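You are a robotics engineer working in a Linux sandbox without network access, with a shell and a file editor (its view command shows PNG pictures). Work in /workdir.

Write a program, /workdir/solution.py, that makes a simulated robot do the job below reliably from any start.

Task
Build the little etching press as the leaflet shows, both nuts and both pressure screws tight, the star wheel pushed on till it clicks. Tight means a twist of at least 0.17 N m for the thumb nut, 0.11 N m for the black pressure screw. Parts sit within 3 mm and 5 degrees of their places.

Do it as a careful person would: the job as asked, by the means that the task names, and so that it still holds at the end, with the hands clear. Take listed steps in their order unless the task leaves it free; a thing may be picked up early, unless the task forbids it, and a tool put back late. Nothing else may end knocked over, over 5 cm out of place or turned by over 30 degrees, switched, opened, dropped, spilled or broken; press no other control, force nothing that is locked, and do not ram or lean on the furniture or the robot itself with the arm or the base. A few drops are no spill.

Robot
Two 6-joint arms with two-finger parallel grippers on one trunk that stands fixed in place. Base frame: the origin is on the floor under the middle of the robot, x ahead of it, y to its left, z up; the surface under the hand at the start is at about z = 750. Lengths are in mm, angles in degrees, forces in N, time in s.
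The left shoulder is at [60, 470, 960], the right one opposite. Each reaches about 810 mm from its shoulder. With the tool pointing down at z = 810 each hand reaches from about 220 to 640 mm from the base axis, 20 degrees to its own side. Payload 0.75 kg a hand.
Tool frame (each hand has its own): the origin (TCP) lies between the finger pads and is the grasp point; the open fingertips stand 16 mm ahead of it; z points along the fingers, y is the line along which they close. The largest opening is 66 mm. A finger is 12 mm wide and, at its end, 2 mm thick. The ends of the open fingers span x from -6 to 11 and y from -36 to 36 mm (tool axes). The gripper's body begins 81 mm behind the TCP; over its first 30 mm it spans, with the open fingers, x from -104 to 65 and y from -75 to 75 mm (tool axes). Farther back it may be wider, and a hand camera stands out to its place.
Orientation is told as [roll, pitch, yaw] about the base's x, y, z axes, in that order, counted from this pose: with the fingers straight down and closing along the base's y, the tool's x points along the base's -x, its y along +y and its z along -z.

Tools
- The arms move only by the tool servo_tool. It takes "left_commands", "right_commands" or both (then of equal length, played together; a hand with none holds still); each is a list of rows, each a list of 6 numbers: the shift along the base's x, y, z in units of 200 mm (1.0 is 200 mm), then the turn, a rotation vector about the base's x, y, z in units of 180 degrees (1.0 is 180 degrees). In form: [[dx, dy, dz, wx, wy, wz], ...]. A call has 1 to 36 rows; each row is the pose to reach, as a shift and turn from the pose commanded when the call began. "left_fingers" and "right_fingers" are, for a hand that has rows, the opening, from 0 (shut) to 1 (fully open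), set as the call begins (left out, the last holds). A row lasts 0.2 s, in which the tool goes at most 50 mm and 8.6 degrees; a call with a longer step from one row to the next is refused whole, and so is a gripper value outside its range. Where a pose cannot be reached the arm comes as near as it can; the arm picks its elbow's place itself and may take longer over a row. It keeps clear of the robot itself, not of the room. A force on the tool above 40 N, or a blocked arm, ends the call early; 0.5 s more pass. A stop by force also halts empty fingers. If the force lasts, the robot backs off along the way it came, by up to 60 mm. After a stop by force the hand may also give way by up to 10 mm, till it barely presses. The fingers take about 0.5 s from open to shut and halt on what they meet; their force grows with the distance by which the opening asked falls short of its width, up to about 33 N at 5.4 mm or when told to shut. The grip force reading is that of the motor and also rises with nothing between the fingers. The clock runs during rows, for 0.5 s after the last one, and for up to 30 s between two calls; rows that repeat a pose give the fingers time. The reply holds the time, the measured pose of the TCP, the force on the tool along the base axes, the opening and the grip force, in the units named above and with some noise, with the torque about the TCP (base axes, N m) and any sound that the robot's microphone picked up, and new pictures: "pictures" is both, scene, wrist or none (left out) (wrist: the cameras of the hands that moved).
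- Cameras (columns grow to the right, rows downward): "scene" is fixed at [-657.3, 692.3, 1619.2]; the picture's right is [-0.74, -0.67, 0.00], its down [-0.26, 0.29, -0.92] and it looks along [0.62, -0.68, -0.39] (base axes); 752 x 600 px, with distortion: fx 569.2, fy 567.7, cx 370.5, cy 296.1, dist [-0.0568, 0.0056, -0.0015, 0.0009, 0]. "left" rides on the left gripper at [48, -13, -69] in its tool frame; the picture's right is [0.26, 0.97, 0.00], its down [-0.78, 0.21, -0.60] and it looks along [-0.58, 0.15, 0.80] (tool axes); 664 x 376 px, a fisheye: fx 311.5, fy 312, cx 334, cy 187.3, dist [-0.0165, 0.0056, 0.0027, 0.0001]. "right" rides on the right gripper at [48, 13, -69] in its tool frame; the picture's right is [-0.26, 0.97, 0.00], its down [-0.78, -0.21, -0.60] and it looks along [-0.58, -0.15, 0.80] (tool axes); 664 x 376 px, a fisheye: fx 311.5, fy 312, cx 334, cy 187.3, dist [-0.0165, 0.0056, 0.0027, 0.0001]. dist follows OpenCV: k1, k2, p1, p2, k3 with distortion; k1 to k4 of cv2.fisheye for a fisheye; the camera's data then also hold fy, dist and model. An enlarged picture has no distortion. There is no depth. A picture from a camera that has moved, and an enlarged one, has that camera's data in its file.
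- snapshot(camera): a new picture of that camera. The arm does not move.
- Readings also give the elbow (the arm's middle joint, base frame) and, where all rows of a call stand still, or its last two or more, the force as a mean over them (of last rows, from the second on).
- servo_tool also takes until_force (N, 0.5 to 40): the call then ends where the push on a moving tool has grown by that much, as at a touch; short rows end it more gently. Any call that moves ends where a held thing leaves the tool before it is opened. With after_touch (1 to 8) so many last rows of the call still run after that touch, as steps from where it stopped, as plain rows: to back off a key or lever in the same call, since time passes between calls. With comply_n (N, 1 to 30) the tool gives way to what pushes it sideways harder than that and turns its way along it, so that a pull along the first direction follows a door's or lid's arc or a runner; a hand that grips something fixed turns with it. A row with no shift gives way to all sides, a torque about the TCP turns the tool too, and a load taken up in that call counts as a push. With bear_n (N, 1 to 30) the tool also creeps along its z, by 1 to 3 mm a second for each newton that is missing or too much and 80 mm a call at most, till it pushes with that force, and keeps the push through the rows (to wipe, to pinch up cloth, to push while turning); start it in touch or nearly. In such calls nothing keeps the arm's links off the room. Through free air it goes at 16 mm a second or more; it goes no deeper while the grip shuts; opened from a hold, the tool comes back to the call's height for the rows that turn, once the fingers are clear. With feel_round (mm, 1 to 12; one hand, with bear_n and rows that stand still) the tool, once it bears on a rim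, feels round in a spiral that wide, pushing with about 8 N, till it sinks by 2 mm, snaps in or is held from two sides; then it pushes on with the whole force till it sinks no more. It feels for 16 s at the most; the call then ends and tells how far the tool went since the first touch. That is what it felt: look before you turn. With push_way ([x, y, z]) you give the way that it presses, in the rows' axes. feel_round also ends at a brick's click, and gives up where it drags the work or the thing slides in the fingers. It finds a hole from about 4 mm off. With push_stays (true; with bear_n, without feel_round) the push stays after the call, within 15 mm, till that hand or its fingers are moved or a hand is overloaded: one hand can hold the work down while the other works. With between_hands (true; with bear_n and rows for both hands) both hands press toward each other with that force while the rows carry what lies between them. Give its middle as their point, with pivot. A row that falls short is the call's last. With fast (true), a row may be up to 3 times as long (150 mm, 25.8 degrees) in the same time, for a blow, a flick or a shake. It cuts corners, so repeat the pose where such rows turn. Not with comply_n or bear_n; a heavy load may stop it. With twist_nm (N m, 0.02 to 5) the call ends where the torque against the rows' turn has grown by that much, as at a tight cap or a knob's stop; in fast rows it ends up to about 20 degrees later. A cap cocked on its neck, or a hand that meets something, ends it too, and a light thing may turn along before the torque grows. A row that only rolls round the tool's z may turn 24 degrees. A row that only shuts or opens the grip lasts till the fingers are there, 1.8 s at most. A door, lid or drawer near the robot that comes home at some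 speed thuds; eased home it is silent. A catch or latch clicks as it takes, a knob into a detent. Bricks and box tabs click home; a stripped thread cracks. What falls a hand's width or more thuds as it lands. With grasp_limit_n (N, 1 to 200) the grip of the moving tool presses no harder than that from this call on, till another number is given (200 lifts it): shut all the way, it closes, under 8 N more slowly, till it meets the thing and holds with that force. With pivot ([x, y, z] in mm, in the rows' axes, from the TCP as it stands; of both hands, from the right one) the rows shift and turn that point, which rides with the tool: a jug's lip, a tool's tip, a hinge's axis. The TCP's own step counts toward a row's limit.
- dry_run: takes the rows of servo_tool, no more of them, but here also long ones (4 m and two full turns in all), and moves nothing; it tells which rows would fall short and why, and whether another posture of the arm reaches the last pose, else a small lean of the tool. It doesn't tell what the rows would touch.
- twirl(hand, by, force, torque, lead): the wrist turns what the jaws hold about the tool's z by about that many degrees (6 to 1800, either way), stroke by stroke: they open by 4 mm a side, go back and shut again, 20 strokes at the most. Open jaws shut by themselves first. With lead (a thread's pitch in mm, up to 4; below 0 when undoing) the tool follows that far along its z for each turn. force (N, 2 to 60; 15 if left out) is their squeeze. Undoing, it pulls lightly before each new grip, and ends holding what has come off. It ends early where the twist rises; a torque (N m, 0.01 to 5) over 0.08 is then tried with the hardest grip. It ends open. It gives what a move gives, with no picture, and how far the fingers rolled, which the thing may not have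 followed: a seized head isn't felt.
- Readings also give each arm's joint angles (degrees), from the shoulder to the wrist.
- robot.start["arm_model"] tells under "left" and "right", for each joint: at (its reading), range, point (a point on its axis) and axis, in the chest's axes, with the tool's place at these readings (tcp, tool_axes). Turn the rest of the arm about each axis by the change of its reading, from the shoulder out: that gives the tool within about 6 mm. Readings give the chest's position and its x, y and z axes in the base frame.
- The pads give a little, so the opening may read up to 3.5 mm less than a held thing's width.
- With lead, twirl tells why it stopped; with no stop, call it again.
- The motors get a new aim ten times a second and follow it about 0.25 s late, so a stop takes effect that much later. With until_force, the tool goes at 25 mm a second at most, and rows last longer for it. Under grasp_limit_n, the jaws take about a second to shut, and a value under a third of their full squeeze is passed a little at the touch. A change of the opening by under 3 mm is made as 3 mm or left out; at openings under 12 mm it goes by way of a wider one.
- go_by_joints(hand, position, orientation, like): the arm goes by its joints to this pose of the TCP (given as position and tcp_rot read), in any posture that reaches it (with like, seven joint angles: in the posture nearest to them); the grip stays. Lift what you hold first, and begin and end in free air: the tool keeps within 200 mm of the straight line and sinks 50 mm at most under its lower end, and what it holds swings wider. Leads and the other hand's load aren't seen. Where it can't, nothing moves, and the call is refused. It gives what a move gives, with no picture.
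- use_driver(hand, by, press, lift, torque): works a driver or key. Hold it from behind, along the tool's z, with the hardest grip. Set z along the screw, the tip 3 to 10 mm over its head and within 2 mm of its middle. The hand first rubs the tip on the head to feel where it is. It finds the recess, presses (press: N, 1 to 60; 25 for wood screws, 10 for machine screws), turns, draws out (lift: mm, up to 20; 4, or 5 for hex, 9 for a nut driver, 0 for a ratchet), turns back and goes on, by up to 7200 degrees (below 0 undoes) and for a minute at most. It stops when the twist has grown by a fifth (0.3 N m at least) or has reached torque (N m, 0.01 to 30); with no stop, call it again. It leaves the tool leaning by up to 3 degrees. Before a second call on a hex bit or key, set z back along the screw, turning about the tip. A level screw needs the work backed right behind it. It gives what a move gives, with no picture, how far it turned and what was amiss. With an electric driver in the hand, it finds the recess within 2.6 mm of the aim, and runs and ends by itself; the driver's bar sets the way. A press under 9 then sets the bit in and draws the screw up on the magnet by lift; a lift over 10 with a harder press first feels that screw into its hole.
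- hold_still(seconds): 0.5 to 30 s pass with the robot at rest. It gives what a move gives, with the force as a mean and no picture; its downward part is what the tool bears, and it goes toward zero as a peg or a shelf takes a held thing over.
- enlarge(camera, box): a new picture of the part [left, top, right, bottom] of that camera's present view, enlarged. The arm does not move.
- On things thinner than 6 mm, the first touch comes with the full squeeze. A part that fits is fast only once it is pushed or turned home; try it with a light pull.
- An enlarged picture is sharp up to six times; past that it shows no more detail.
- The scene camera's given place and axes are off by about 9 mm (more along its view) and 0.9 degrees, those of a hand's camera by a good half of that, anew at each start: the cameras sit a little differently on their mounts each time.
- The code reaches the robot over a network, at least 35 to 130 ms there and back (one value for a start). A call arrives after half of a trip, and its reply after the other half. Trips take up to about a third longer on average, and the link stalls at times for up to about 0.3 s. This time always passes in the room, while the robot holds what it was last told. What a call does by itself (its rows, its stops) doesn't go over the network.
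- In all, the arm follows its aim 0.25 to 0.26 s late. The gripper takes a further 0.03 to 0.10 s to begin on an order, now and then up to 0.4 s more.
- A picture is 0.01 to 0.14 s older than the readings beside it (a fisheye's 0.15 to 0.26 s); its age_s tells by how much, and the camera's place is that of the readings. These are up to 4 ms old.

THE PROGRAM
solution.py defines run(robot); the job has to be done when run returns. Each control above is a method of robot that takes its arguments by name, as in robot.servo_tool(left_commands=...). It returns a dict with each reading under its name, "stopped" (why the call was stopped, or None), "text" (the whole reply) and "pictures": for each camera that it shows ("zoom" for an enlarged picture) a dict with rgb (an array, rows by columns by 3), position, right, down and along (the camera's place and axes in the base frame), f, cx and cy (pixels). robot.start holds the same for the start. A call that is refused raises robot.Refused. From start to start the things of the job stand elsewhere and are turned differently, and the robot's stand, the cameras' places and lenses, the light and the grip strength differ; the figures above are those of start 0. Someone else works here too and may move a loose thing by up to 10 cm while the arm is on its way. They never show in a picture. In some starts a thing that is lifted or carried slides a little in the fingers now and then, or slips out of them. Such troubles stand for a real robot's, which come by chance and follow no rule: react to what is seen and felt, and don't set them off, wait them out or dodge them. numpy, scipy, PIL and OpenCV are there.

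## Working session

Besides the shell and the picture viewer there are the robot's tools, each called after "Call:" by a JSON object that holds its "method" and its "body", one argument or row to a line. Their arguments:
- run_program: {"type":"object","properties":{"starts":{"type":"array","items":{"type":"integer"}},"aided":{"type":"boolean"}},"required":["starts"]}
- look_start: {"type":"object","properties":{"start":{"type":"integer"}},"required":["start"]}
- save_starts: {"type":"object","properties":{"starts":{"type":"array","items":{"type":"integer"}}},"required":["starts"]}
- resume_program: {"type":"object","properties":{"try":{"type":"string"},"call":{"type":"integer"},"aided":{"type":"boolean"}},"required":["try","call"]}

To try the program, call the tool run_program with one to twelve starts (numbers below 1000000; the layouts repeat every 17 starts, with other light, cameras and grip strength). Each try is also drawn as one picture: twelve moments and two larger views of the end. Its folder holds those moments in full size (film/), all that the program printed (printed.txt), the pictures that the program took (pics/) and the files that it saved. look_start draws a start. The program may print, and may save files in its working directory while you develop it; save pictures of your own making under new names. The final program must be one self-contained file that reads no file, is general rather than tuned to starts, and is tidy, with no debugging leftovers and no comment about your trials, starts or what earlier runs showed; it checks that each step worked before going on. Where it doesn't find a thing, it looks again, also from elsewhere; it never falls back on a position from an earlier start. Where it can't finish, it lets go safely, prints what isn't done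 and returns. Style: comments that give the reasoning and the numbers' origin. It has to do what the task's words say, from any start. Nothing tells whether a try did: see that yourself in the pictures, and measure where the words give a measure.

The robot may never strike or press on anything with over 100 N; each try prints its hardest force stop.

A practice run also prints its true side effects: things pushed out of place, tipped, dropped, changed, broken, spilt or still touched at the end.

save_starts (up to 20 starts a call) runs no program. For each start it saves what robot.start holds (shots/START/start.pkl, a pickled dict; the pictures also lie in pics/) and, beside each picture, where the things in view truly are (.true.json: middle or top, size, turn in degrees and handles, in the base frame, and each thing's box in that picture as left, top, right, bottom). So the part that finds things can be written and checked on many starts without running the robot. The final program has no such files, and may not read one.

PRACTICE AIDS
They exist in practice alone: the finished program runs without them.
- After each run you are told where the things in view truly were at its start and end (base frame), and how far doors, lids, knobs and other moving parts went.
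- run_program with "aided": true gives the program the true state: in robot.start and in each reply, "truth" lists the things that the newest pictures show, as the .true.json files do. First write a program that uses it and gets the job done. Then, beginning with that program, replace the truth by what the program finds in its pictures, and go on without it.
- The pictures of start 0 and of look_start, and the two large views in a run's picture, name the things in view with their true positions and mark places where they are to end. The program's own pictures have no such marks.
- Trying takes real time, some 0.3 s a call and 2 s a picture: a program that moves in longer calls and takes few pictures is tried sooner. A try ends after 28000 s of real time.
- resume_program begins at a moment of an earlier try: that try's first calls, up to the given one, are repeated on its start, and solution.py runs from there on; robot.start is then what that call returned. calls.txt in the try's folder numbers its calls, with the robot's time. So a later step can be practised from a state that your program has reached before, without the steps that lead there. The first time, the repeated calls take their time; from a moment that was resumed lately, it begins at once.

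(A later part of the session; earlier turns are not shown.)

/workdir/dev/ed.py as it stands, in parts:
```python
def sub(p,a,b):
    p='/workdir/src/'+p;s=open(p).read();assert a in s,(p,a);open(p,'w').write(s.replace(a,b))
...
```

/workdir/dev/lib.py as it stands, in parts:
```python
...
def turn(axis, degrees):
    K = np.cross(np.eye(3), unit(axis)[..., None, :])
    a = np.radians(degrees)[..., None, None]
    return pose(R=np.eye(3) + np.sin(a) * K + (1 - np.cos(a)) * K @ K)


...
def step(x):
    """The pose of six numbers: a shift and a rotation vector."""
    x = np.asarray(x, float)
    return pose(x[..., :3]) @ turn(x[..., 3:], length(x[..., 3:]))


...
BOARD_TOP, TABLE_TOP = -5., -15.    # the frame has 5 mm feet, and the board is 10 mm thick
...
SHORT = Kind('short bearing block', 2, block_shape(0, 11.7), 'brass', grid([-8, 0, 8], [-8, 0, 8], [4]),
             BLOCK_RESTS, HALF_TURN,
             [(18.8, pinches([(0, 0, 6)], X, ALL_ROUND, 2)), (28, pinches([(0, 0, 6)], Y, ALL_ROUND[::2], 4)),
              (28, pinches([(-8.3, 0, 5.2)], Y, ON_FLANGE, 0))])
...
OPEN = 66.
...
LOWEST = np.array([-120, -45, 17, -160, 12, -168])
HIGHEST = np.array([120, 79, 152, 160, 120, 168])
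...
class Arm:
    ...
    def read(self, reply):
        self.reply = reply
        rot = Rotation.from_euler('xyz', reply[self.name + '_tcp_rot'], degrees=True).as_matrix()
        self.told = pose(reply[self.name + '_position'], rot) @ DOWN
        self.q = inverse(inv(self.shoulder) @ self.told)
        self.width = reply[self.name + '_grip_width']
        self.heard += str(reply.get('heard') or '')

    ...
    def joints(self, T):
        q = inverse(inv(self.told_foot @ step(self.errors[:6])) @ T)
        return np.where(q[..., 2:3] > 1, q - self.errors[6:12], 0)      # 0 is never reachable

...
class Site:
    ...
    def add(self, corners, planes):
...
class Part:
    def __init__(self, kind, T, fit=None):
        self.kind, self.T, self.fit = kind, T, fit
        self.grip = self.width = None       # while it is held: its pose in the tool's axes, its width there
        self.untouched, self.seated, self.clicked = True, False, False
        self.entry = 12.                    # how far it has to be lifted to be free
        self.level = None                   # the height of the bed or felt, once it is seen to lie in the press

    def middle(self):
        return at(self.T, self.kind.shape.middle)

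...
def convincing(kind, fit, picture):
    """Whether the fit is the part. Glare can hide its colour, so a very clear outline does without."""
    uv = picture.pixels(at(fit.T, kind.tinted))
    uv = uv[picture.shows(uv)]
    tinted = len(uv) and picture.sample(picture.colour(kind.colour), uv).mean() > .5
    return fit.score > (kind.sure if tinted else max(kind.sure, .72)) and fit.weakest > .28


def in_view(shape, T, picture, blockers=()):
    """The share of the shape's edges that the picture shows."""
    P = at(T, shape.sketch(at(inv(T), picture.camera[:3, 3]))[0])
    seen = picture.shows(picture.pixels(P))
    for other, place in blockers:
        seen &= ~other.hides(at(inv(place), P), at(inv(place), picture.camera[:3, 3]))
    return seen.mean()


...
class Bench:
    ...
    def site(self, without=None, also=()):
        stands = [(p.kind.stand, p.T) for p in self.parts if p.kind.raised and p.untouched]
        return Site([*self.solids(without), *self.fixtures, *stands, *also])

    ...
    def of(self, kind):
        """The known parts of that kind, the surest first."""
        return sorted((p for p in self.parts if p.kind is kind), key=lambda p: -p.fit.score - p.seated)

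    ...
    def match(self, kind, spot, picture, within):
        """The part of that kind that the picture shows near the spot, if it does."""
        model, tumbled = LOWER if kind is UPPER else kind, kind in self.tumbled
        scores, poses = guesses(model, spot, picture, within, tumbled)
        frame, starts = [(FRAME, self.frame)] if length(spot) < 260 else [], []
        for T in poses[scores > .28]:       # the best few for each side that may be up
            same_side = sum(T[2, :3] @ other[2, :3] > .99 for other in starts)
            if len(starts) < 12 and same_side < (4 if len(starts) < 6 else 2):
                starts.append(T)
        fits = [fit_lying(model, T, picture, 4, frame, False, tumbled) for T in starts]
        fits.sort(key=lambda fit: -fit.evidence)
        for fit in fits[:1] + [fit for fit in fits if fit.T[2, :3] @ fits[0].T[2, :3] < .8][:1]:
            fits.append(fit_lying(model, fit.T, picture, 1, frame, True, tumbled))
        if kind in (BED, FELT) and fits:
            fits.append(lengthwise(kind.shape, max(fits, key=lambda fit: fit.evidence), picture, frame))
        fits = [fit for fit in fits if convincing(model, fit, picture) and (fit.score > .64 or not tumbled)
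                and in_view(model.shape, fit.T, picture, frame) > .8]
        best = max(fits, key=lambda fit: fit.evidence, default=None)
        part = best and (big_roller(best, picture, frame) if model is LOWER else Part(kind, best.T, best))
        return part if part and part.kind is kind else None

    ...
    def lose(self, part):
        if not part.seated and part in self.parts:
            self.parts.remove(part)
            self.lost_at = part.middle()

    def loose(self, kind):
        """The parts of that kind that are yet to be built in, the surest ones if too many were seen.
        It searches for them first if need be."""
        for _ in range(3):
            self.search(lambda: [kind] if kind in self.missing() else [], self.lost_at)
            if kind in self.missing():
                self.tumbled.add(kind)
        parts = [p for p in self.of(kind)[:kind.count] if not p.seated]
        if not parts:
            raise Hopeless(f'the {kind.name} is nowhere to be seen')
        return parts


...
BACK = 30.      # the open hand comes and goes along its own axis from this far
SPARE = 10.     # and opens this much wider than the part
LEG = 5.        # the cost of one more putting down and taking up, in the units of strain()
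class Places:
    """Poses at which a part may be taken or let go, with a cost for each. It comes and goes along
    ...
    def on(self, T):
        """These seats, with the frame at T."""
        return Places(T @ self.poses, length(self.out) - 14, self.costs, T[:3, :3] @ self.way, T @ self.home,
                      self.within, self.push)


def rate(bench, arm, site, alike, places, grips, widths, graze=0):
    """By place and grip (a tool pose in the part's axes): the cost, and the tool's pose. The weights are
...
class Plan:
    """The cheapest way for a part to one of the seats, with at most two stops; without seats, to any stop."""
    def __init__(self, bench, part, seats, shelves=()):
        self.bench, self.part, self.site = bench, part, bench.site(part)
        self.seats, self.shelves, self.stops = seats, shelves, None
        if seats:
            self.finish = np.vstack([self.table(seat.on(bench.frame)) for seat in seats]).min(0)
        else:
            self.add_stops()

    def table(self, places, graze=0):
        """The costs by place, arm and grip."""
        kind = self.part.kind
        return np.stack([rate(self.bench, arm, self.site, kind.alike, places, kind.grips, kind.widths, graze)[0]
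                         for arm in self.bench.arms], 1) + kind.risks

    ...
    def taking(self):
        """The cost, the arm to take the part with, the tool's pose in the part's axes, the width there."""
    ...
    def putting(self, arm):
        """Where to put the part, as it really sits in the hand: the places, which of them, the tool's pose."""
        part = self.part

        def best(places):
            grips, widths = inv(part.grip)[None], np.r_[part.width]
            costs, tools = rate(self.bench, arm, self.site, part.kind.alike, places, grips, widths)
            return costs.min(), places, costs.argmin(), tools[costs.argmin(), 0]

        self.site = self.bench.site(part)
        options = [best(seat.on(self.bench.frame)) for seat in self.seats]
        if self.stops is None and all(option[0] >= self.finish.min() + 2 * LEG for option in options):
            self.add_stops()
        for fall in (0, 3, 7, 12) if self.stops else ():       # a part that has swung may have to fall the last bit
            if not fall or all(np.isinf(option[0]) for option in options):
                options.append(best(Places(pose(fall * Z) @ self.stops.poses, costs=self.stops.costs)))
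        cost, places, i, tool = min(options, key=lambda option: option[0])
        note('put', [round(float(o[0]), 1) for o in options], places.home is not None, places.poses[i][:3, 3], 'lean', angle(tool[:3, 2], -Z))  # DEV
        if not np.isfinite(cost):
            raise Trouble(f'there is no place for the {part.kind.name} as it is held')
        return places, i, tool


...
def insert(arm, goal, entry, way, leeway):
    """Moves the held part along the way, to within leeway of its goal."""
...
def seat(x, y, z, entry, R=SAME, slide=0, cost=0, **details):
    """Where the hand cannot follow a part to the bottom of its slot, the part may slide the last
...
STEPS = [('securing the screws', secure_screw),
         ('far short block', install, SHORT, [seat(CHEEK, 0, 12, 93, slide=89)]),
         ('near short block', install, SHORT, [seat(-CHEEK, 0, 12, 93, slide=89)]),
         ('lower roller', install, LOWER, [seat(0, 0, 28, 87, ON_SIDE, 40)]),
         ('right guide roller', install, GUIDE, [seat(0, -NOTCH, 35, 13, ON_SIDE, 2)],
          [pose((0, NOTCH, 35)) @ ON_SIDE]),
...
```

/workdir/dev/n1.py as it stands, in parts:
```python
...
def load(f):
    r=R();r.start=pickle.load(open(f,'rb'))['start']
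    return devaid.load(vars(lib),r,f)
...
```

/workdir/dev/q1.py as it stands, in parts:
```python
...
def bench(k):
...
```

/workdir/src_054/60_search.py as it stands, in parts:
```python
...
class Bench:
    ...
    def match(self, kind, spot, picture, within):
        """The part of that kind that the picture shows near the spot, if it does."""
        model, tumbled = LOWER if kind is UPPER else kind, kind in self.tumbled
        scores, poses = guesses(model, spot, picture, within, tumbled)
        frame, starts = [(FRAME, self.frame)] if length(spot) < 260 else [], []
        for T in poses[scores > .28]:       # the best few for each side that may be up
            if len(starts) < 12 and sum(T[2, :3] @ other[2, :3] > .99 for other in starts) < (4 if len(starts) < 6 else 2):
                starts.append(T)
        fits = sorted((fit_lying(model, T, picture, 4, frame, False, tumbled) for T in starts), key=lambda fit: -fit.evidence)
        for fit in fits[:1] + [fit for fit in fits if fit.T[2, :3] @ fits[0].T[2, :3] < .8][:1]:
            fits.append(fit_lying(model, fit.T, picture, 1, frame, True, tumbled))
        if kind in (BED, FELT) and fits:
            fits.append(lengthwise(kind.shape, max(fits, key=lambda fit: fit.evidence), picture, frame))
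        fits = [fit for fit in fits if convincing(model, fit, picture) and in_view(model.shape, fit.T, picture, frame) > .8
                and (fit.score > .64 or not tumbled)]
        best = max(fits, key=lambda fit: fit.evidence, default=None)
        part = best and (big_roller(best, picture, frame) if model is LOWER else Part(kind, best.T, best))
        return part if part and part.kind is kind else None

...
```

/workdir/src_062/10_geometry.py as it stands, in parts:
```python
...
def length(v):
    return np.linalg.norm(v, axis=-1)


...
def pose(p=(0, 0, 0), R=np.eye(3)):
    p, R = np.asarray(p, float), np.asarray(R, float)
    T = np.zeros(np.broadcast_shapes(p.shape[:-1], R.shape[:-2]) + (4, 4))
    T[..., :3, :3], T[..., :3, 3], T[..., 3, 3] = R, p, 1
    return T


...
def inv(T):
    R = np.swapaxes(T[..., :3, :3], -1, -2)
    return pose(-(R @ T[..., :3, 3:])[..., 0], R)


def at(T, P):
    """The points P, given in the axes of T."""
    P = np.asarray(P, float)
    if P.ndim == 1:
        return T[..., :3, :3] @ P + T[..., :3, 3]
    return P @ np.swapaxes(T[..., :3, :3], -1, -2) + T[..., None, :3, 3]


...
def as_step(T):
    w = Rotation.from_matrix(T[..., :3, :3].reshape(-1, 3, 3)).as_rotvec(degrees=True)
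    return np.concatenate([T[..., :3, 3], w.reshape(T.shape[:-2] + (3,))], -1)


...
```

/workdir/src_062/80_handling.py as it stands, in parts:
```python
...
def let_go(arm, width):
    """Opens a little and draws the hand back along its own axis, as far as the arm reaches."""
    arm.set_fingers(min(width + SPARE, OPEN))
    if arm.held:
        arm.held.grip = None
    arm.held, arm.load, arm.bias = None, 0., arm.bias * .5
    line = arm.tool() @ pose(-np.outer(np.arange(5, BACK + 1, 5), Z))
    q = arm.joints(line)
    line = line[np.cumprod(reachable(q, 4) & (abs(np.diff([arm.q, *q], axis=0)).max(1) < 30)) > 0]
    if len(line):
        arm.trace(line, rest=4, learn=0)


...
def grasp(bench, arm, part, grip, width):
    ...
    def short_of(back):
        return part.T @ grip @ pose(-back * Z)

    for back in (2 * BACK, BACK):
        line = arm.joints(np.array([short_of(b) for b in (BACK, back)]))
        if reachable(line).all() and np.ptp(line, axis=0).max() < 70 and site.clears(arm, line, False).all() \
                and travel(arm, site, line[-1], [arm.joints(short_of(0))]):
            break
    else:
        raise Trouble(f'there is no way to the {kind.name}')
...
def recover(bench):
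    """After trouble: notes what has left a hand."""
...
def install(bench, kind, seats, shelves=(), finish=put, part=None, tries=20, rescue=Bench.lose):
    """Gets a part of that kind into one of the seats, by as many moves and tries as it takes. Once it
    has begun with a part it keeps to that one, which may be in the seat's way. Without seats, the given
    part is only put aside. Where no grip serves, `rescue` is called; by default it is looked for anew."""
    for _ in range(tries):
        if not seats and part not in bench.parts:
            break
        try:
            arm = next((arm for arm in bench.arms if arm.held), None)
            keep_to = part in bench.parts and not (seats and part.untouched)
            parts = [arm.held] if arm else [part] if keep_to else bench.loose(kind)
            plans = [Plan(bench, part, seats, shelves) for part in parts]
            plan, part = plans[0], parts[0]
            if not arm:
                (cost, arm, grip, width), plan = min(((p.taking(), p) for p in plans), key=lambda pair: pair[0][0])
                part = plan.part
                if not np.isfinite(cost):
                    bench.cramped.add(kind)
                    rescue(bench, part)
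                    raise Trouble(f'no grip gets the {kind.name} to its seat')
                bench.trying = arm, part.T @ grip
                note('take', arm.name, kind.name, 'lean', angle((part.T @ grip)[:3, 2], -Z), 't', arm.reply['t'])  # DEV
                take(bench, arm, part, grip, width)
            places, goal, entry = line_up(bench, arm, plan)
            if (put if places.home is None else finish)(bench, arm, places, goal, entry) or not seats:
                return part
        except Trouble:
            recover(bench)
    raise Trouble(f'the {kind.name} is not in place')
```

```bash
cd /workdir/dev; cat > /tmp/e.py <<'E'
from ed import *
sub('60_search','''        fits = [fit for fit in fits if convincing(model, fit, picture) and (fit.score > .64 or not tumbled)
                and in_view(model.shape, fit.T, picture, frame) > .8]
''','''        fits = [fit for fit in fits if convincing(model, fit, picture) and in_view(model.shape, fit.T, picture, frame) > .8
                and (fit.score > .64 if tumbled else not afloat(model, fit.T))]
''')
sub('60_search','''def in_view(shape''','''def afloat(kind, T):
    """A part nearer to the camera has the outline of a bigger one, as the felt of the bed; but it would
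    have to hang in the air. A sight's height is good to about 7 mm."""
    return at(T, kind.shape.corners)[:, 2].min() > BOARD_TOP + kind.raised + 9


def in_view(shape''')
sub('60_search','''    def loose(self, kind):''','''    def weed(self, part):
        """Where more of a kind were seen than there are, one sight is false. Forgets those round the part."""
        for other in [p for p in self.parts if p is not part and p.grip is None and len(self.of(p.kind)) > p.kind.count]:
            if length(other.middle() - part.middle()) < other.kind.shape.radius + 70:
                self.lose(other)

    def loose(self, kind):''')
sub('60_search','''        self.grip = self.width = None       # while it is held: its pose in the tool's axes, its width there
''','''        self.grip = self.width = None       # while it is held: its pose in the tool's axes, its width there
        self.letdowns = []                  # (arm, tool pose in its axes) of grips that did not get it seated
''')
sub('70_plan','''            self.finish = np.vstack([self.table(seat.on(bench.frame)) for seat in seats]).min(0)
''','''            self.finish = np.vstack([self.table(seat.on(bench.frame)) for seat in seats]).min(0)
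            for arm, grip in part.letdowns:     # so that the next try differs, by 3 mm or 5 degrees
                apart = length(as_step(inv(part.kind.alike @ grip)[:, None] @ part.kind.grips) / [3, 3, 3, 5, 5, 5])
                self.finish[bench.arms.index(arm)] += LEG * np.exp(-apart.min(0) ** 2)
''')
sub('70_plan','''        """Where to put the part, as it really sits in the hand: the places, which of them, the tool's pose."""
        part = self.part

        def best(places):
            grips, widths = inv(part.grip)[None], np.r_[part.width]
            costs, tools = rate(self.bench, arm, self.site, part.kind.alike, places, grips, widths)
            return costs.min(), places, costs.argmin(), tools[costs.argmin(), 0]
''','''        """Where to put the part, as it really sits in the hand: the places, which of them, the tool's pose.
        The pads centre the part, so where it is seen to one side, the fingers truly are there too."""
        part = self.part
        aside = pose(at(part.grip, part.kind.shape.middle) * Y)

        def best(places):
            grips, widths = (inv(part.grip) @ aside)[None], np.r_[part.width]
            costs, tools = rate(self.bench, arm, self.site, part.kind.alike, places, grips, widths)
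            return costs.min(), places, costs.argmin(), tools[costs.argmin(), 0] @ inv(aside)
''')
sub('80_handling','''    for _ in range(tries):
        if not seats and part not in bench.parts:
            break
''','''    grip = None
    for n in range(tries):
        if not seats and part not in bench.parts:
            break
''')
sub('80_handling','''                    bench.cramped.add(kind)
                    rescue(bench, part)
''','''                    bench.cramped.add(kind)
                    bench.weed(part)
                    rescue(bench, part)
''')
sub('80_handling','''                return part
        except Trouble:
            recover(bench)
    raise''','''                return part
            if places.home is None and grip is not None:
                part.letdowns.append((arm, grip))
        except Trouble:
            recover(bench)
            if seats and part and part.untouched and n % 4 == 3:        # it may be a false sight
                bench.lose(part)
    raise''')
E
cat ed.py; PYTHONPATH=. python /tmp/e.py && python build.py lib && sed -n '/^def install/,$p' ../src/80_handling.py; sed -n 1,60p ../src/10_geometry.py | grep -n "def as_step" -A8; cat ../src/85_threads.py
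```

```text
def sub(p,a,b):
    p='/workdir/src/'+p;s=open(p).read();assert a in s,(p,a);open(p,'w').write(s.replace(a,b))
def cut(p,a,b,new):
    p='/workdir/src/'+p;s=open(p).read();i=s.index(a);j=s.index(b,i) if b else len(s);open(p,'w').write(s[:i]+new+s[j:])
59:def as_step(T):
60-    w = Rotation.from_matrix(T[..., :3, :3].reshape(-1, 3, 3)).as_rotvec(degrees=True)


# ---------------------------------------------------------------------------------------------
# Nuts and screws. The arms seldom reach far enough to stand upright over them, so the hand leans
# and swings round the thread's axis, in strokes as long as its joints allow.
# ---------------------------------------------------------------------------------------------
def longest_stroke(bench, part, shuffle):
    """The arm, and the tool poses of its clockwise stroke in the part's axes, 4 degrees apart. After a
    failure, `shuffle` lets another of the good ones win."""
    site, width, options = bench.site(part), part.kind.widths[0], []
    for arm in bench.arms:
        for grip in pinches([part.kind.rim * Z], Y, np.arange(0, 68, 7.5), 6):
            stroke = turn(Z, -np.arange(0, 720, 4)) @ grip
            tools = part.T @ stroke
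            q = arm.joints(tools)
            ok = (strain(q) < 1) & np.r_[True, abs(np.diff(q, axis=0)).max(1) < 12]
            backed = arm.joints(tools @ pose(-BACK * Z))
            ok &= (strain(backed) < 1.5) & (abs(backed - q).max(1) < 50)
            for back, spare in ((0, 0), (0, 14), (BACK, 14)):
                ok[ok] = site.room(arm, tools[ok] @ pose(-back * Z), width + spare) > 0
            ends = np.flatnonzero(~np.r_[False, ok, False])
            k = np.diff(ends).argmax()
            # A camera under the hand sees little of the press; one straight overhead cannot tell the height.
            slant = angle(at(grip, arm.mount()[:3, 3]) - part.kind.rim * Z, Z)
            sight = (1 + .3 * min(grip[2, 0], 0)) * min(1, .6 + slant / 90)
            merit = (np.diff(ends)[k] * sight - angle(grip[:3, 2], -Z) / 15) * (1 + .3 * np.sin(shuffle * len(options)))
            if np.diff(ends)[k] > 6:
                options.append((merit, arm, stroke[ends[k]:ends[k + 1] - 1]))
    note('strokes', [4 * len(o[2]) for o in options])  # DEV
    if not options:
        raise Trouble(f'no hand has room to turn the {part.kind.name}')
    return max(options, key=lambda option: option[0])[1:]


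def twist(arm, tools, limit):
    """Turns through these poses, a row each. True if the twist rose by limit N m on the way."""
    try:
        arm.trace(tools, rest=0, learn=0, twist_nm=limit)
        return False
    except Trouble as trouble:
        if 'torque' not in str(trouble):
            raise
        return True


def upright(part):
    """Stands the part's estimate straight. Its head is seen best; but as long as the thread has not
    taken, it may lean, and then only its foot is on the axis."""
    point = part.kind.rim * Z * (angle(part.T[:3, 2], Z) < 4)
    part.T = pose(at(part.T, point) - point)
    return part.T


def swing_back(arm, part, stroke):
    """Opens the fingers and takes them back to the beginning of the stroke."""
    arm.set_fingers(part.kind.widths[0] + 14)
    tools = part.T @ stroke
    i = length(tools[:, :3, :3] - arm.tool()[:3, :3]).sum(1).argmin()
    arm.trace(tools[[*range(i - 1, 0, -2), 0]], rest=4)


def screw_down(bench, arm, stroke, part, depth, tight):
    """Runs the part down to about that height, in quick strokes that stop when the twist rises. From
    there the twist grows by about 0.016 N m a degree, so two slow strokes of 22 degrees tighten it to
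    0.3 N m, about where the pads slip; a third has to feel a fifth more than `tight`. Returns with the
    fingers open round it."""
    width, limits = part.kind.widths[0], []
    grasp(bench, arm, part, stroke[0], width)
    arm.held = part.grip = None
    turned, mark = 0, part.T[2, 3]
    for n in range(150):
        pressed, limit = pose(-2 * Z) @ upright(part), limits.pop(0) if limits else None
        a0 = arm.tool()  # DEV
        if limit:
            stopped = twist(arm, pressed @ turn(Z, -np.arange(1, 23)) @ stroke[0], limit)
        else:
            stopped = twist(arm, pressed @ stroke[2::2], .12)
        note('STR', n, limit, stopped, 'went', int(length(as_step(inv(a0) @ arm.tool())[3:])), 'z', part.T[2, 3], 'off', at(arm.tool(), FINGERTIP - 6 * Z) - at(part.T, part.kind.rim * Z), 'Tz', arm.reply[arm.name + '_wrist_torque'][2], arm.width)  # DEV
        swing_back(arm, part, stroke)
        seen = locate(bench, arm, part, 2)
        if seen and n % 6 == 5:     # the strokes make the frame creep
            seen = bench.track_frame(arm) and locate(bench, arm, part, 2)
        if not seen:
            raise Trouble(f'the {part.kind.name} cannot be made out')
        height, turned = upright(part)[2, 3], turned + 4 * len(stroke)
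        if stopped and height < depth + 2:
            if limit and not limits:
                return
            limits = limits if limit else [.3, .3, 1.2 * tight]
        if height < mark - .8:
            turned, mark = 0, height
        if turned > 1000 + 30 * len(stroke) and not limits:     # near three turns, and no progress
            raise Trouble(f'the {part.kind.name} does not go down its thread')
        shut_at(arm, part.T @ stroke[0], width)
    raise Trouble(f'the {part.kind.name} does not get tight')


def take_stock(bench, arm, part):
    """After trouble on a thread: frees the hand, and looks where the frame and the part are now."""
    if length(at(arm.tool(), FINGERTIP) - part.middle()) < 40:
        let_go(arm, part.kind.widths[0] + 4)
    bench.track_frame(arm, insist=True)
    if not find_again(bench, arm, part):
        part.seated = False
        bench.lose(part)


def bushes(bench):
    """Where a screw can be stood up: in the wooden bushes that are empty."""
    return [p.T @ pose(5.1 * Z) for p in bench.of(BUSH) if not any(s.covers(p.middle())[0] for s in bench.of(SCREW))]


def fasten(bench, kind, start, depth, tight):
    """Sets a nut or screw on its thread at `start` and screws it down."""
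    shelves = bushes(bench) if kind is SCREW else []
    part, arm = install(bench, kind, [start], shelves), None
    for tries in range(12):
        with suppress(Trouble):
            if arm and part.seated:
                take_stock(bench, arm, part)
                if tries % 2 == 0 and part.T[2, 3] > start.home[2, 3] - .5:     # the thread has not taken: set it anew
                    part.seated = False
            if not part.seated:
                part = install(bench, kind, [start], shelves, part=part)
            upright(part)
            arm, stroke = longest_stroke(bench, part, tries)
            note('STROKE', arm.name, 4 * len(stroke), 'lean', angle(stroke[0][:3, 2], -Z), 't', arm.reply['t'])  # DEV
            screw_down(bench, arm, stroke, part, depth, tight)
            let_go(arm, kind.widths[0])
            bench.track_frame(arm)
            return
    raise Trouble(f'the {kind.name} is not tight')Traceback (most recent call last):
  File "/tmp/e.py", line 2, in <module>
    sub('60_search','''        fits = [fit for fit in fits if convincing(model, fit, picture) and (fit.score > .64 or not tumbled)
    ~~~^^^^^^^^^^^^^^^^^^^^^^^^^^^^^^^^^^^^^^^^^^^^^^^^^^^^^^^^^^^^^^^^^^^^^^^^^^^^^^^^^^^^^^^^^^^^^^^^^^^^^^^^^^^^^^^^^^^^^^^^^^^
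                    and in_view(model.shape, fit.T, picture, frame) > .8]
                    ^^^^^^^^^^^^^^^^^^^^^^^^^^^^^^^^^^^^^^^^^^^^^^^^^^^^^
    ''','''        fits = [fit for fit in fits if convincing(model, fit, picture) and in_view(model.shape, fit.T, picture, frame) > .8
    ^^^^^^^^^^^^^^^^^^^^^^^^^^^^^^^^^^^^^^^^^^^^^^^^^^^^^^^^^^^^^^^^^^^^^^^^^^^^^^^^^^^^^^^^^^^^^^^^^^^^^^^^^^^^^^^^^^^^^^^^^^^^^^^^^^
                    and (fit.score > .64 if tumbled else not afloat(model, fit.T))]
                    ^^^^^^^^^^^^^^^^^^^^^^^^^^^^^^^^^^^^^^^^^^^^^^^^^^^^^^^^^^^^^^^
    ''')
    ^^^^
  File "/workdir/dev/ed.py", line 2, in sub
    p='/workdir/src/'+p;s=open(p).read();assert a in s,(p,a);open(p,'w').write(s.replace(a,b))
                          ~~~~^^^
FileNotFoundError: [Errno 2] No such file or directory: '/workdir/src/60_search'
```

```bash
cd /workdir/dev; sed -i -E "s/^sub\('([0-9]+_[a-z]+)'/sub('\1.py'/" /tmp/e.py; PYTHONPATH=. python /tmp/e.py && python build.py lib && sed -n '/^def install/,$p' ../src/80_handling.py; cat ../src/87_star.py; awk 'length>122' ../src/*.py | grep -v "# DEV"
```

```text
def install(bench, kind, seats, shelves=(), finish=put, part=None, tries=20, rescue=Bench.lose):
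    """Gets a part of that kind into one of the seats, by as many moves and tries as it takes. Once it
    has begun with a part it keeps to that one, which may be in the seat's way. Without seats, the given
    part is only put aside. Where no grip serves, `rescue` is called; by default it is looked for anew."""
    grip = None
    for n in range(tries):
        if not seats and part not in bench.parts:
            break
        try:
            arm = next((arm for arm in bench.arms if arm.held), None)
            keep_to = part in bench.parts and not (seats and part.untouched)
            parts = [arm.held] if arm else [part] if keep_to else bench.loose(kind)
            plans = [Plan(bench, part, seats, shelves) for part in parts]
            plan, part = plans[0], parts[0]
            if not arm:
                (cost, arm, grip, width), plan = min(((p.taking(), p) for p in plans), key=lambda pair: pair[0][0])
                part = plan.part
                if not np.isfinite(cost):
                    bench.cramped.add(kind)
                    bench.weed(part)
                    rescue(bench, part)
                    raise Trouble(f'no grip gets the {kind.name} to its seat')
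                bench.trying = arm, part.T @ grip
                note('take', arm.name, kind.name, 'lean', angle((part.T @ grip)[:3, 2], -Z), 't', arm.reply['t'])  # DEV
                take(bench, arm, part, grip, width)
            places, goal, entry = line_up(bench, arm, plan)
            if (put if places.home is None else finish)(bench, arm, places, goal, entry) or not seats:
                return part
            if places.home is None and grip is not None:
                part.letdowns.append((arm, grip))
        except Trouble:
            recover(bench)
            if seats and part and part.untouched and n % 4 == 3:        # it may be a false sight
                bench.lose(part)
    raise Trouble(f'the {kind.name} is not in place')


# ---------------------------------------------------------------------------------------------
# The star wheel. It slides onto its shaft freely, up to a detent 2 mm short of home that takes some
# 20 N. A sideways force jams it, and the soft arm cannot push without one; so it is rocked over the
# detent while it is pushed, as one walks a tight knob onto its spindle.
# ---------------------------------------------------------------------------------------------
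def hold_down(bench, arm, site):
    """Presses the frame onto the board, with the shut fingers on the crosshead, 8 mm or more from its
    edge. The screws' heads and the other hand leave few poses for that, so very many are drawn."""
    lows, highs = [-13, -21, -180, 0, -180], [13, 21, 180, 64, 180]
    x, y, spin, lean, roll = np.random.default_rng(0).uniform(lows, highs, (100000, 5)).T
    tips = bench.of(CROSSHEAD)[0].T @ pose(np.c_[x, y, 8 + 0 * x])
    tools = tips @ turn(Z, spin) @ turn(Y, lean) @ turn(Z, roll) @ DOWN @ pose(-FINGERTIP)
    costs = (lean / 40) ** 2 + abs(tools[:, 2, 1]) + (y / 22) ** 4
    arm.set_fingers(0, grasp_limit_n=10)
    for up in (6, 30):
        costs += strain(arm.joints(pose(up * Z) @ tools))
        ok = np.isfinite(costs)
        costs[ok] += np.where(site.room(arm, pose(up * Z) @ tools[ok], 11) > 0, 0, np.inf)
    note('hold', np.isfinite(costs).sum(), costs.min(), lean[costs.argmin()])  # DEV
    for i in np.argsort(costs)[:8]:
        if np.isfinite(costs[i]) and travel(arm, site, arm.joints(pose(30 * Z) @ tools[i])):
            arm.glide(pose(8 * Z) @ tools[i])
            note('holding', x[i], y[i], lean[i])  # DEV
            for force in (0, 6, 14, 22):
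                arm.glide(tools[i], 3, learn=0, push=-force * Z)
            return True
    return False


def ease_off(arm, site):
    """Ends the hold by steps. Where the other arm has been blocked, the push may be gone already, and
    the hand then rises from the first step on."""
    here = arm.tool()
    for force, up in ((14, 0), (6, 0), (0, 0), (0, 30)):
        arm.glide(pose(up * Z) @ here, learn=0, push=-force * Z)
        if (arm.tool() - here)[2, 3] > up + 12:
            arm.forget_aim()
            break
    park(arm, site)


def straightest(arm, way, force):
    """A push of that force. The arm counts as blocked when it is 80 mm off its aim, which a straight
    push may reach at 16 N; it is far stiffer along its reach, so the push leans that way as needed."""
    here = arm.shoulder @ forward(arm.q)
    for side in sorted(range(-16, 17), key=abs):
        push = side * np.cross(Z, way) - force * way
        if length((arm.aims(arm.q[None], push)[0][0] - here)[:3, 3]) < 68:
            return push
    return straightest(arm, way, force - 2)


def rock(arm, goal, way, force, degrees):
    """Pushes the star wheel and swings its hub twice round a cone about the middle of its bore."""
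    out, push, phase = gap(arm, goal, way) - 1, straightest(arm, way, force), np.linspace(0, 1, 30)
    for share in (.5, 1):
        bring(arm, goal, out, way, rest=1, push=share * push)
    tilts = degrees * np.minimum(1, 6 * np.minimum(phase, 1 - phase))[:, None] * at(turn(Z, 720 * phase), X)
    hubs = pose(out * way) @ goal @ pose(8 * Z) @ step(np.c_[0 * tilts, tilts]) @ pose(-8 * Z)
    arm.trace(hubs @ inv(arm.held.grip), learn=0, push=push)
    note('    rocked', push, degrees, gap(arm, goal, way), arm.heard, arm.width, np.array(arm.reply[arm.name + '_wrist_force']))  # DEV
    bring(arm, goal, gap(arm, goal, way), way)


def slide_on(arm, goal, entry, way):
    """Slides the hub onto the shaft in steps of 3 mm; where it catches, it feels round and then rocks."""
    come_near(arm, goal, entry, way)
    bring(arm, goal, entry - 4, way)
    halts = 0
    while gap(arm, goal, way) > 2.5:
        out = gap(arm, goal, way)
        bring(arm, goal, out - 3, way, push=-(1 + halts / 2) * way)
        if gap(arm, goal, way) > out - .7:
            halts += 1
            if out < 5:
                return
            if halts > 7:
                raise Trouble('the star wheel does not go onto its shaft')
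            if halts in (2, 4):
                feel_round(arm, goal, out - 6, way)
            elif halts > 4:
                rock(arm, goal, way, 5, 2)


def press_home(bench, arm, goal, way, bolder=0):
    """Pushes ever harder till the star wheel clicks or the fingers have crept too far on its hub, and
    lets go. Past 18 N the frame would slide or tip, so the other hand holds it down."""
    star, other, first = arm.held, bench.arms[arm is bench.arms[0]], arm.held.grip
    site = bench.site(also=[(HAND, arm.tool()), (STAR.shape, star.T)])
    arm.heard, holding = '', True
    try:
        holding = hold_down(bench, other, site)
        for force, degrees in [(20, 2), (24, 2), (24, 4), (28, 2), (28, 4), (30, 5)][bolder:]:
            rock(arm, goal, way, *((force, degrees) if holding else (force * .6, degrees + 1.5)))
            if arm.has_clicked():
                break
            inspect(bench, arm)
            if length(at(inv(star.grip), FINGERTIP) - at(inv(first), FINGERTIP)) > 7:
                break
    except Trouble:
        with suppress(Trouble):
            bring(arm, goal, gap(arm, goal, way), way)
    star.seated, star.clicked = True, arm.has_clicked()
    with suppress(Trouble):
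        if holding:
            ease_off(other, site)
    let_go(arm, star.width)
    locate(bench, arm, star, 2)


def push_on(bench, arm, places, goal, entry):
    try:
        slide_on(arm, goal, entry, places.way)
        inspect(bench, arm)
        if gap(arm, goal, places.way) > 6:
            raise Trouble('the star wheel has slid in the fingers instead of going on')
    except Trouble:
        bring(arm, goal, entry + 14, places.way, rest=4)
        raise
    with suppress(Trouble):
        press_home(bench, arm, goal, places.way)
    return True


def push_again(bench, star, seat, bolder):
    """Takes a fresh grip on the star wheel where it sits on its shaft, and pushes again."""
    site, here = bench.site(star), Places(star.T, 0, way=seat.way, home=seat.home, push=seat.push)
    rates = [rate(bench, arm, site, SPINS, here, STAR.grips, STAR.widths) for arm in bench.arms]
    costs, tools = map(np.vstack, zip(*rates))
    i, j = np.unravel_index(costs.argmin(), costs.shape)
    if not np.isfinite(costs[i, j]):
        raise Trouble('no hand has room to push the star wheel')
    bench.trying = arm, tool = bench.arms[i], tools[i, j]
    grasp(bench, arm, star, inv(star.T) @ tool, STAR.widths[j])
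    press_home(bench, arm, arm.tool() @ star.grip, seat.way, bolder)


def turn_over(bench, star):
    """A star wheel that has fallen may lie bore up, where no hand can take its hub. So it is taken by one
    ball, stood on the opposite one, and laid down in an arc about that. The hand keeps the lean that
    holds the wheel at 50 degrees: before and after, the ball turns between the pads if it has to."""
    site, quarters, angles = bench.site(star), turn(Z, np.arange(0, 360, 90)), np.arange(90, 9, -5)
    skews = step(np.c_[np.zeros((9, 3)), grid([-25, 0, 25], [0], [-25, 0, 25])])
    grips = np.vstack(pose(BALL) @ skews[:, None] @ pinches([(0, 0, 0)], Y, range(85, 126, 10), 5))
    widths = np.full(len(grips), 12.8)
    flat = (np.array(free_poses(site, STAR, star.middle()))[:, None] @ quarters).reshape(-1, 1, 4, 4)
    swings = turn(Y, -angles) @ pose(2 * BALL[0] * X) @ turn(Y, angles - 50)
    arcs = flat @ pose((-BALL[0], 0, 6.4)) @ swings @ pose(-BALL)
    takes = [rate(bench, arm, site, quarters, Places(star.T), grips, widths, 3) for arm in bench.arms]
    lays = [sum(rate(bench, arm, site, SAME[None], Places(arcs[:, n]), grips, widths)[0] for n in (0, 8, 16))
            for arm in bench.arms]
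    costs = np.array([cost for cost, _ in takes]) + lays + 40 * (1 - abs(grips[:, 1, 1]))      # least skew first
    i, k, j = np.unravel_index(costs.argmin(), costs.shape)
    note('turn over', costs.min((1, 2)), [t[0].min() for t in takes], j, arcs[k, -1, :3, 3])  # DEV
    if np.isfinite(costs[i, k, j]):
        bench.trying = arm, tool = bench.arms[i], takes[i][1][0, j]
        star.T, path = tool @ inv(grips[j]), arcs[k] @ grips[j]
        grasp(bench, arm, star, grips[j], widths[j])
        try:
            arm.glide(pose(20 * Z) @ arm.tool())
            if travel(arm, site, arm.joints(pose(10 * Z) @ path[0])):
                arm.trace(path, learn=0)
        finally:
            star.T = arm.tool() @ star.grip
            bench.lose(star)
            let_go(arm, widths[j])
    bench.lose(star)
        fits = [fit for fit in fits if convincing(model, fit, picture) and in_view(model.shape, fit.T, picture, frame) > .8
```

```bash
cd /workdir/dev; cat > /tmp/e.py <<'E'
from ed import *
sub('60_search.py','''        fits = [fit for fit in fits if convincing(model, fit, picture) and in_view(model.shape, fit.T, picture, frame) > .8
                and (fit.score > .64 if tumbled else not afloat(model, fit.T))]
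''','''        fits = [fit for fit in fits if (fit.score > .64 if tumbled else not afloat(model, fit.T))
                and convincing(model, fit, picture) and in_view(model.shape, fit.T, picture, frame) > .8]
''')
E
PYTHONPATH=. python /tmp/e.py && python build.py lib; PYTHONPATH=.:$PYTHONPATH python /tmp/t4.py 2>&1 | tail -20 | grep "felt\|bed"; cat > /tmp/t6.py <<'E'
import sys,time;sys.path.insert(0,'/workdir/dev')
from n1 import *
lib.note=lambda *a:None
b=load('/workdir/runs/064_start226/s1.pkl');seats=STEPS[1][3]
for p in b.parts: p.letdowns=[]
part=b.of(SHORT)[0];arm=b.arms[0]
part.T=pose((-179.5,312,-4.2))@turn(Z,0)
best=None
for yaw in range(0,180,30):
    part.T=pose((-179.5,312,-4.2))@turn(Z,yaw);p=Plan(b,part,seats);c=p.taking()
    if best is None or c[0]<best[0]: best=c[0],yaw
print(best);part.T=pose((-179.5,312,-4.2))@turn(Z,best[1])
rng=np.random.default_rng(1)
for n in range(6):
    p=Plan(b,part,seats);c,arm,grip,w=p.taking();ok=[]
    for k in range(10):
        part.grip,part.width=step(rng.normal(0,1,6)*[.7,.2,.7,.3,.3,.3]+[0,.9,0,0,0,.4])@inv(grip),w
        p.stops=Places(part.T[None],costs=99)
        try: ok.append(p.putting(arm)[0].home is not None)
        except Trouble: ok.append(False)
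    part.grip=None
    print(n,round(c,1),w,grip[:3,2],grip[:3,3],np.mean(ok));part.letdowns.append((arm,grip))
E
PYTHONPATH=.:$PYTHONPATH python /tmp/t6.py
```

```text
bed [ 55.9 282.    1.6] 0.9
felt [-169.7    0.1    6.9] 0.92
(np.float64(21.658192062294304), 60)
0 21.7 28.0 [ 0.7  0.  -0.7] [-21.5   0.   14.5] 0.3
1 22.0 28.0 [ 0.8  0.  -0.6] [-18.9   0.   17.4] 0.8
2 26.7 28.0 [ 0.7  0.  -0.7] [-21.5   0.   14.5] 0.3
3 27.0 28.0 [ 0.8  0.  -0.6] [-18.9   0.   17.4] 0.9
4 29.3 28.0 [ 0.7  0.  -0.7] [-18.1   0.   18.1] 0.5
5 31.7 28.0 [ 0.7  0.  -0.7] [-21.5   0.   14.5] 0.0
```

```bash
cd /workdir/dev; cat > /tmp/e.py <<'E'
from ed import *
sub('70_plan.py','''        The pads centre the part, so where it is seen to one side, the fingers truly are there too."""
''','''        The pads centre the part, so where it is seen to one side, the fingers truly are there too. No grip
        comes out just as planned, so each finger may now use up a millimetre of its margin."""
''')
sub('70_plan.py','np.r_[part.width]','np.r_[part.width - 2]')
E
PYTHONPATH=. python /tmp/e.py && python build.py lib; PYTHONPATH=.:$PYTHONPATH python /tmp/t6.py
```

```text
(np.float64(21.658192062294304), 60)
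0 21.7 28.0 [ 0.7  0.  -0.7] [-21.5   0.   14.5] 0.3
1 22.0 28.0 [ 0.8  0.  -0.6] [-18.9   0.   17.4] 0.8
2 26.7 28.0 [ 0.7  0.  -0.7] [-21.5   0.   14.5] 0.3
3 27.0 28.0 [ 0.8  0.  -0.6] [-18.9   0.   17.4] 0.9
4 29.3 28.0 [ 0.7  0.  -0.7] [-18.1   0.   18.1] 0.5
5 31.7 28.0 [ 0.7  0.  -0.7] [-21.5   0.   14.5] 0.0
```

```bash
cd /workdir/dev; grep -n "STUD\b" ../src/30_models.py | head -5; sed -n 1,34p ../src/30_models.py; sed -n 60,94p ../src/30_models.py; cat > /tmp/t7.py <<'E'
exec(open('/tmp/t6.py').read().split('rng=')[0])
p=Plan(b,part,seats);c,arm,grip,w=p.taking()
places=seats[0].on(b.frame)
def table(g,width):
    T=(places.poses[:,None]@SHORT.alike@g).reshape(-1,4,4);i=np.repeat(np.arange(len(places.poses)),2)
    ok=T[:,0,2]>0;T=T[ok];i=i[ok]
    m=lambda q:np.minimum(q-LOWEST,HIGHEST-q).min(-1)
    r=np.array([m(arm.joints(T))]+[m(arm.joints(pose(o*places.out[i])@T@pose(-bk*Z))) for o,bk in ((1,0),(.5,0),(0,BACK))])
    room=np.array([p.site.room(arm,T@pose(-bk*Z),min(width+sp,OPEN),least=-99) for bk,sp in ((0,SPARE),(0,0),(8,SPARE),(18,SPARE),(BACK,SPARE))])
    for k in np.argsort(-r.min(0))[:14]: print(as_step(places.poses[i[k]])[2:],r[:,k],room[:,k])
table(grip,w);print();table(grip,w-2);print();table(grip@step(np.array([.5,0,.7,0,0,.4])),w-2)
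E
PYTHONPATH=.:$PYTHONPATH python /tmp/t7.py
```

```text
8:CHEEK, NOTCH, STUD = 39, 72, 21     # x of the cheeks' middles; y of the guides' notches, of the studs
27:        studs += lathe([(105, 3), (125, 3), (126, 2)], pose((x, -STUD * np.sign(x), 0)))
215:                       rings=[((s * CHEEK, y, 8), r) for s in (-1, 1) for y, r in ((-s * STUD, 3.5), (0, 4.25))]),


# ---------------------------------------------------------------------------------------------
# The press and the hand. All sizes were measured by fitting these models to close-up pictures.
# The world's axes are those of the press frame: the origin lies in the middle of its
# underside, x runs along the rollers away from the nameplate, y along the bed, z up.
# ---------------------------------------------------------------------------------------------
CHEEK, NOTCH, STUD = 39, 72, 21     # x of the cheeks' middles; y of the guides' notches, of the studs


def plate(a, b, h, top, bottom, z=0):
    """The pieces of a plate of half sizes a and b and height h, with bevels at its top and bottom."""
    rings = [[(x * (a - c), y * (b - c), z + up) for x, y in ((-1, -1), (1, -1), (1, 1), (-1, 1))]
             for c, up in ((bottom, 0), (0, bottom), (0, h - top), (top, h))]
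    return [loft(p, q) for p, q in zip(rings, rings[1:]) if p != q]


def frame_shape(more=(), pitch=2.5):
    half_cheek = [[(10.4, 8), (29, 8), (29, 105), (12.4, 105), (10.4, 103)],        # post
                  [(29, 8), (67.7, 8), (67.7, 38.3), (66, 40), (29, 40)],           # rail
                  [(67.7, 8), (76.3, 8), (76.3, 31), (67.7, 31)],                   # under the notch
                  [(76.3, 8), (92, 8), (86, 40), (78, 40), (76.3, 38.3)]]           # end
    prisms, studs = [box(-55, 55, -95, 95, 0, 8), *more], []
    for x in (-CHEEK, CHEEK):
        prisms += [box(x - 6, x + 6, -10.4, 10.4, 8, 12)]
        prisms += [prism(np.array(o) * [side, 1], 0, x - 6, x + 6) for o in half_cheek for side in (-1, 1)]
        studs += lathe([(105, 3), (125, 3), (126, 2)], pose((x, -STUD * np.sign(x), 0)))
    label = [(-45.1, 32, 17.3), (-45.1, 64, 17.3), (-45.1, 64, 29.4), (-45.1, 32, 29.4)]
    return Shape(prisms, studs, lines=list(zip(label, np.roll(label, 1, 0))), pitch=pitch)


FRAME, CAPPED = frame_shape(), frame_shape(plate(48.1, 29, 8, 1, 0, 105), 1.5)     # the latter has its crosshead on

BOARD = (-220, 112, -410, 412)      # the kit is laid out on this board: x from, x to, y from, y to
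# A finger's cross sections (z, x from, x to, y from, y to), y counted from half the opening.
FINGER = [(16, -2.5, 8, 0, 1.5), (-20, -15.5, 15, 3.5, 17.6), (-42, -27, 26, 5.5, 27), (-68, -22, 22, 7, 27)]
FINGERTIP = np.array([2.5, 0, 16])


def finger_pieces(opening):
    pieces = []
    for side in (1, -1):
        rings = [[(x, side * (opening / 2 + y), z) for x, y in ((x0, y0), (x1, y0), (x1, y1), (x0, y1))]
                 for z, x0, x1, y0, y1 in FINGER]
        pieces += [loft(a, b) for a, b in zip(rings, rings[1:])]
    return pieces


def skin(pieces, pitch):
    """Points over the sides of lofted pieces."""
    points = []
    for V, _ in pieces:
        n = len(V) // 2
        for ring in np.linspace(V[:n], V[n:], int(length(V[n:] - V[:n]).max() / pitch) + 2):
            points += [between(a, b, pitch)[1:] for a, b in zip(ring, np.roll(ring, 1, 0))]
    return np.vstack(points)


TIP_SKIN, ROOT_SKIN = skin(finger_pieces(0)[:1], 4.5), skin(finger_pieces(0)[1:3], 10)
# The rest of the hand as boxes in the tool's axes, within the bounds that the robot's description gives.
RAIL, HOUSING, WRIST = (-22, 22, -75, 75, -95, -67), (-104, -24, -23, 23, -130, -81), (-35, 35, -35, 35, -230, -95)
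HAND = Shape(finger_pieces(30) + [box(*b) for b in (RAIL, HOUSING, WRIST, (25, 70, -35, 35, -105, -50))], pitch=100)


def hand_skin(*cameras):
    """Points over the rest of the hand: the fingers' rail, the housing beside it, the camera's cube
    round each of its possible places, and the wrist."""
    boxes = [RAIL, HOUSING, np.c_[np.min(cameras, 0) - (15, 15, 20), np.max(cameras, 0) + (15, 15, 10)].ravel()]
    fronts = [grid(np.arange(x0 + 11, x1, 13), np.arange(y0 + 11, y1, 13), [z1]) for x0, x1, y0, y1, _, z1 in boxes]
(np.float64(21.658192062294304), 60)
[99.  -3.  -0.  -1.2] [ 5.3  3.1  4.4 12.2] [-0.5 -0.2 -0.   4.1 10.1]
[97.  -3.  -0.  -1.2] [ 5.2  3.1  4.5 12.1] [-2.5 -2.2 -2.   2.1  8.1]
[101.   -3.   -0.   -1.2] [ 5.2  3.1  4.3 12.3] [ 1.5  1.8  2.   6.1 12.1]
[95.  -3.  -0.  -1.2] [ 5.1  3.1  4.6 12. ] [-4.5 -4.2 -4.   0.1  6.1]
[99. -3.  0.  0.] [ 2.6  0.   1.5 11.1] [-16.2  -5.2  -0.5   4.1  10.2]
[95. -3.  0.  0.] [ 3.   0.   1.7 10.9] [-20.2  -9.2  -4.5   0.1   6.2]
[97. -3.  0.  0.] [ 2.8  0.   1.6 11. ] [-18.2  -7.2  -2.5   2.1   8.2]
[101.  -3.   0.   0.] [ 2.4  0.   1.3 11.2] [-14.2  -3.2   1.5   6.1  12.2]
[97.  -3.   0.   1.2] [-0.4 -3.8 -1.9  9.8] [-18.2  -7.3  -2.4   2.2   8.3]
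[99.  -3.   0.   1.2] [-0.6 -3.8 -2.   9.9] [-16.2  -5.3  -0.4   4.2  10.3]
[101.   -3.    0.    1.2] [-0.9 -3.8 -2.2 10. ] [-14.2  -3.3   1.6   6.2  12.3]
[95.  -3.   0.   1.2] [-0.2 -3.8 -1.7  9.7] [-20.2  -9.3  -4.4   0.2   6.3]
[99.   0.   0.  -1.2] [-1.8 -5.3 -3.3  9.5] [ 0.6  0.6  0.8  5.4 11.4]
[97.   0.   0.  -1.2] [-1.6 -5.3 -3.2  9.4] [-1.4 -1.4 -1.2  3.4  9.4]

[99.  -3.  -0.  -1.2] [ 5.3  3.1  4.4 12.2] [-0.4 -0.1 -0.5  4.1 10.1]
[97.  -3.  -0.  -1.2] [ 5.2  3.1  4.5 12.1] [-2.4 -2.1 -2.5  2.1  8.1]
[101.   -3.   -0.   -1.2] [ 5.2  3.1  4.3 12.3] [ 1.6  1.9  1.5  6.1 12.1]
[95.  -3.  -0.  -1.2] [ 5.1  3.1  4.6 12. ] [-4.4 -4.1 -4.5  0.1  6.1]
[99. -3.  0.  0.] [ 2.6  0.   1.5 11.1] [-16.1  -5.2  -0.4   4.2  10.2]
[95. -3.  0.  0.] [ 3.   0.   1.7 10.9] [-20.1  -9.2  -4.4   0.2   6.2]
[97. -3.  0.  0.] [ 2.8  0.   1.6 11. ] [-18.1  -7.2  -2.4   2.2   8.2]
[101.  -3.   0.   0.] [ 2.4  0.   1.3 11.2] [-14.1  -3.2   1.6   6.2  12.2]
[97.  -3.   0.   1.2] [-0.4 -3.8 -1.9  9.8] [-18.1  -7.5  -2.4   2.3   8.3]
[99.  -3.   0.   1.2] [-0.6 -3.8 -2.   9.9] [-16.1  -5.5  -0.4   4.3  10.3]
[101.   -3.    0.    1.2] [-0.9 -3.8 -2.2 10. ] [-14.1  -3.5   1.6   6.3  12.3]
[95.  -3.   0.   1.2] [-0.2 -3.8 -1.7  9.7] [-20.1  -9.5  -4.4   0.3   6.3]
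[99.   0.   0.  -1.2] [-1.8 -5.3 -3.3  9.5] [ 0.6  0.6  0.8  5.4 11.4]
[97.   0.   0.  -1.2] [-1.6 -5.3 -3.2  9.4] [-1.4 -1.4 -1.2  3.4  9.4]

[99.  -3.  -0.  -1.2] [ 4.9  2.6  3.8 12. ] [-16.3  -0.2  -0.5   4.1  10.1]
[97.  -3.  -0.  -1.2] [ 4.9  2.6  3.9 11.9] [-18.3  -2.2  -2.5   2.1   8.1]
[101.   -3.   -0.   -1.2] [ 4.7  2.6  3.7 12.1] [-14.3   1.8   1.5   6.1  12.1]
[95.  -3.  -0.  -1.2] [ 4.8  2.6  4.  11.8] [-20.3  -4.2  -4.5   0.1   6.1]
[99. -3.  0.  0.] [ 2.  -0.6  0.9 10.9] [-16.3  -0.2  -0.5   4.2  10.2]
[95. -3.  0.  0.] [ 2.5 -0.6  1.1 10.7] [-20.3  -4.2  -4.5   0.2   6.2]
[97. -3.  0.  0.] [ 2.3 -0.6  1.  10.8] [-18.3  -2.2  -2.5   2.2   8.2]
[101.  -3.   0.   0.] [ 1.8 -0.6  0.7 11. ] [-14.3   1.8   1.5   6.2  12.2]
[97.  -3.   0.   1.2] [-1.1 -4.7 -2.6  9.6] [-19.1  -2.2  -2.4   2.3   8.3]
[99.  -3.   0.   1.2] [-1.3 -4.7 -2.8  9.7] [-17.1  -0.2  -0.4   4.3  10.3]
[101.   -3.    0.    1.2] [-1.6 -4.7 -2.9  9.8] [-15.1   1.8   1.6   6.3  12.3]
[95.  -3.   0.   1.2] [-0.8 -4.7 -2.4  9.5] [-21.1  -4.2  -4.4   0.3   6.3]
[99.   0.   0.  -1.2] [-2.6 -6.3 -4.2  9.2] [-17.3   0.4   0.8   5.4  11.4]
[97.   0.   0.  -1.2] [-2.3 -6.3 -4.   9.2] [-19.3  -1.6  -1.2   3.4   9.4]
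```

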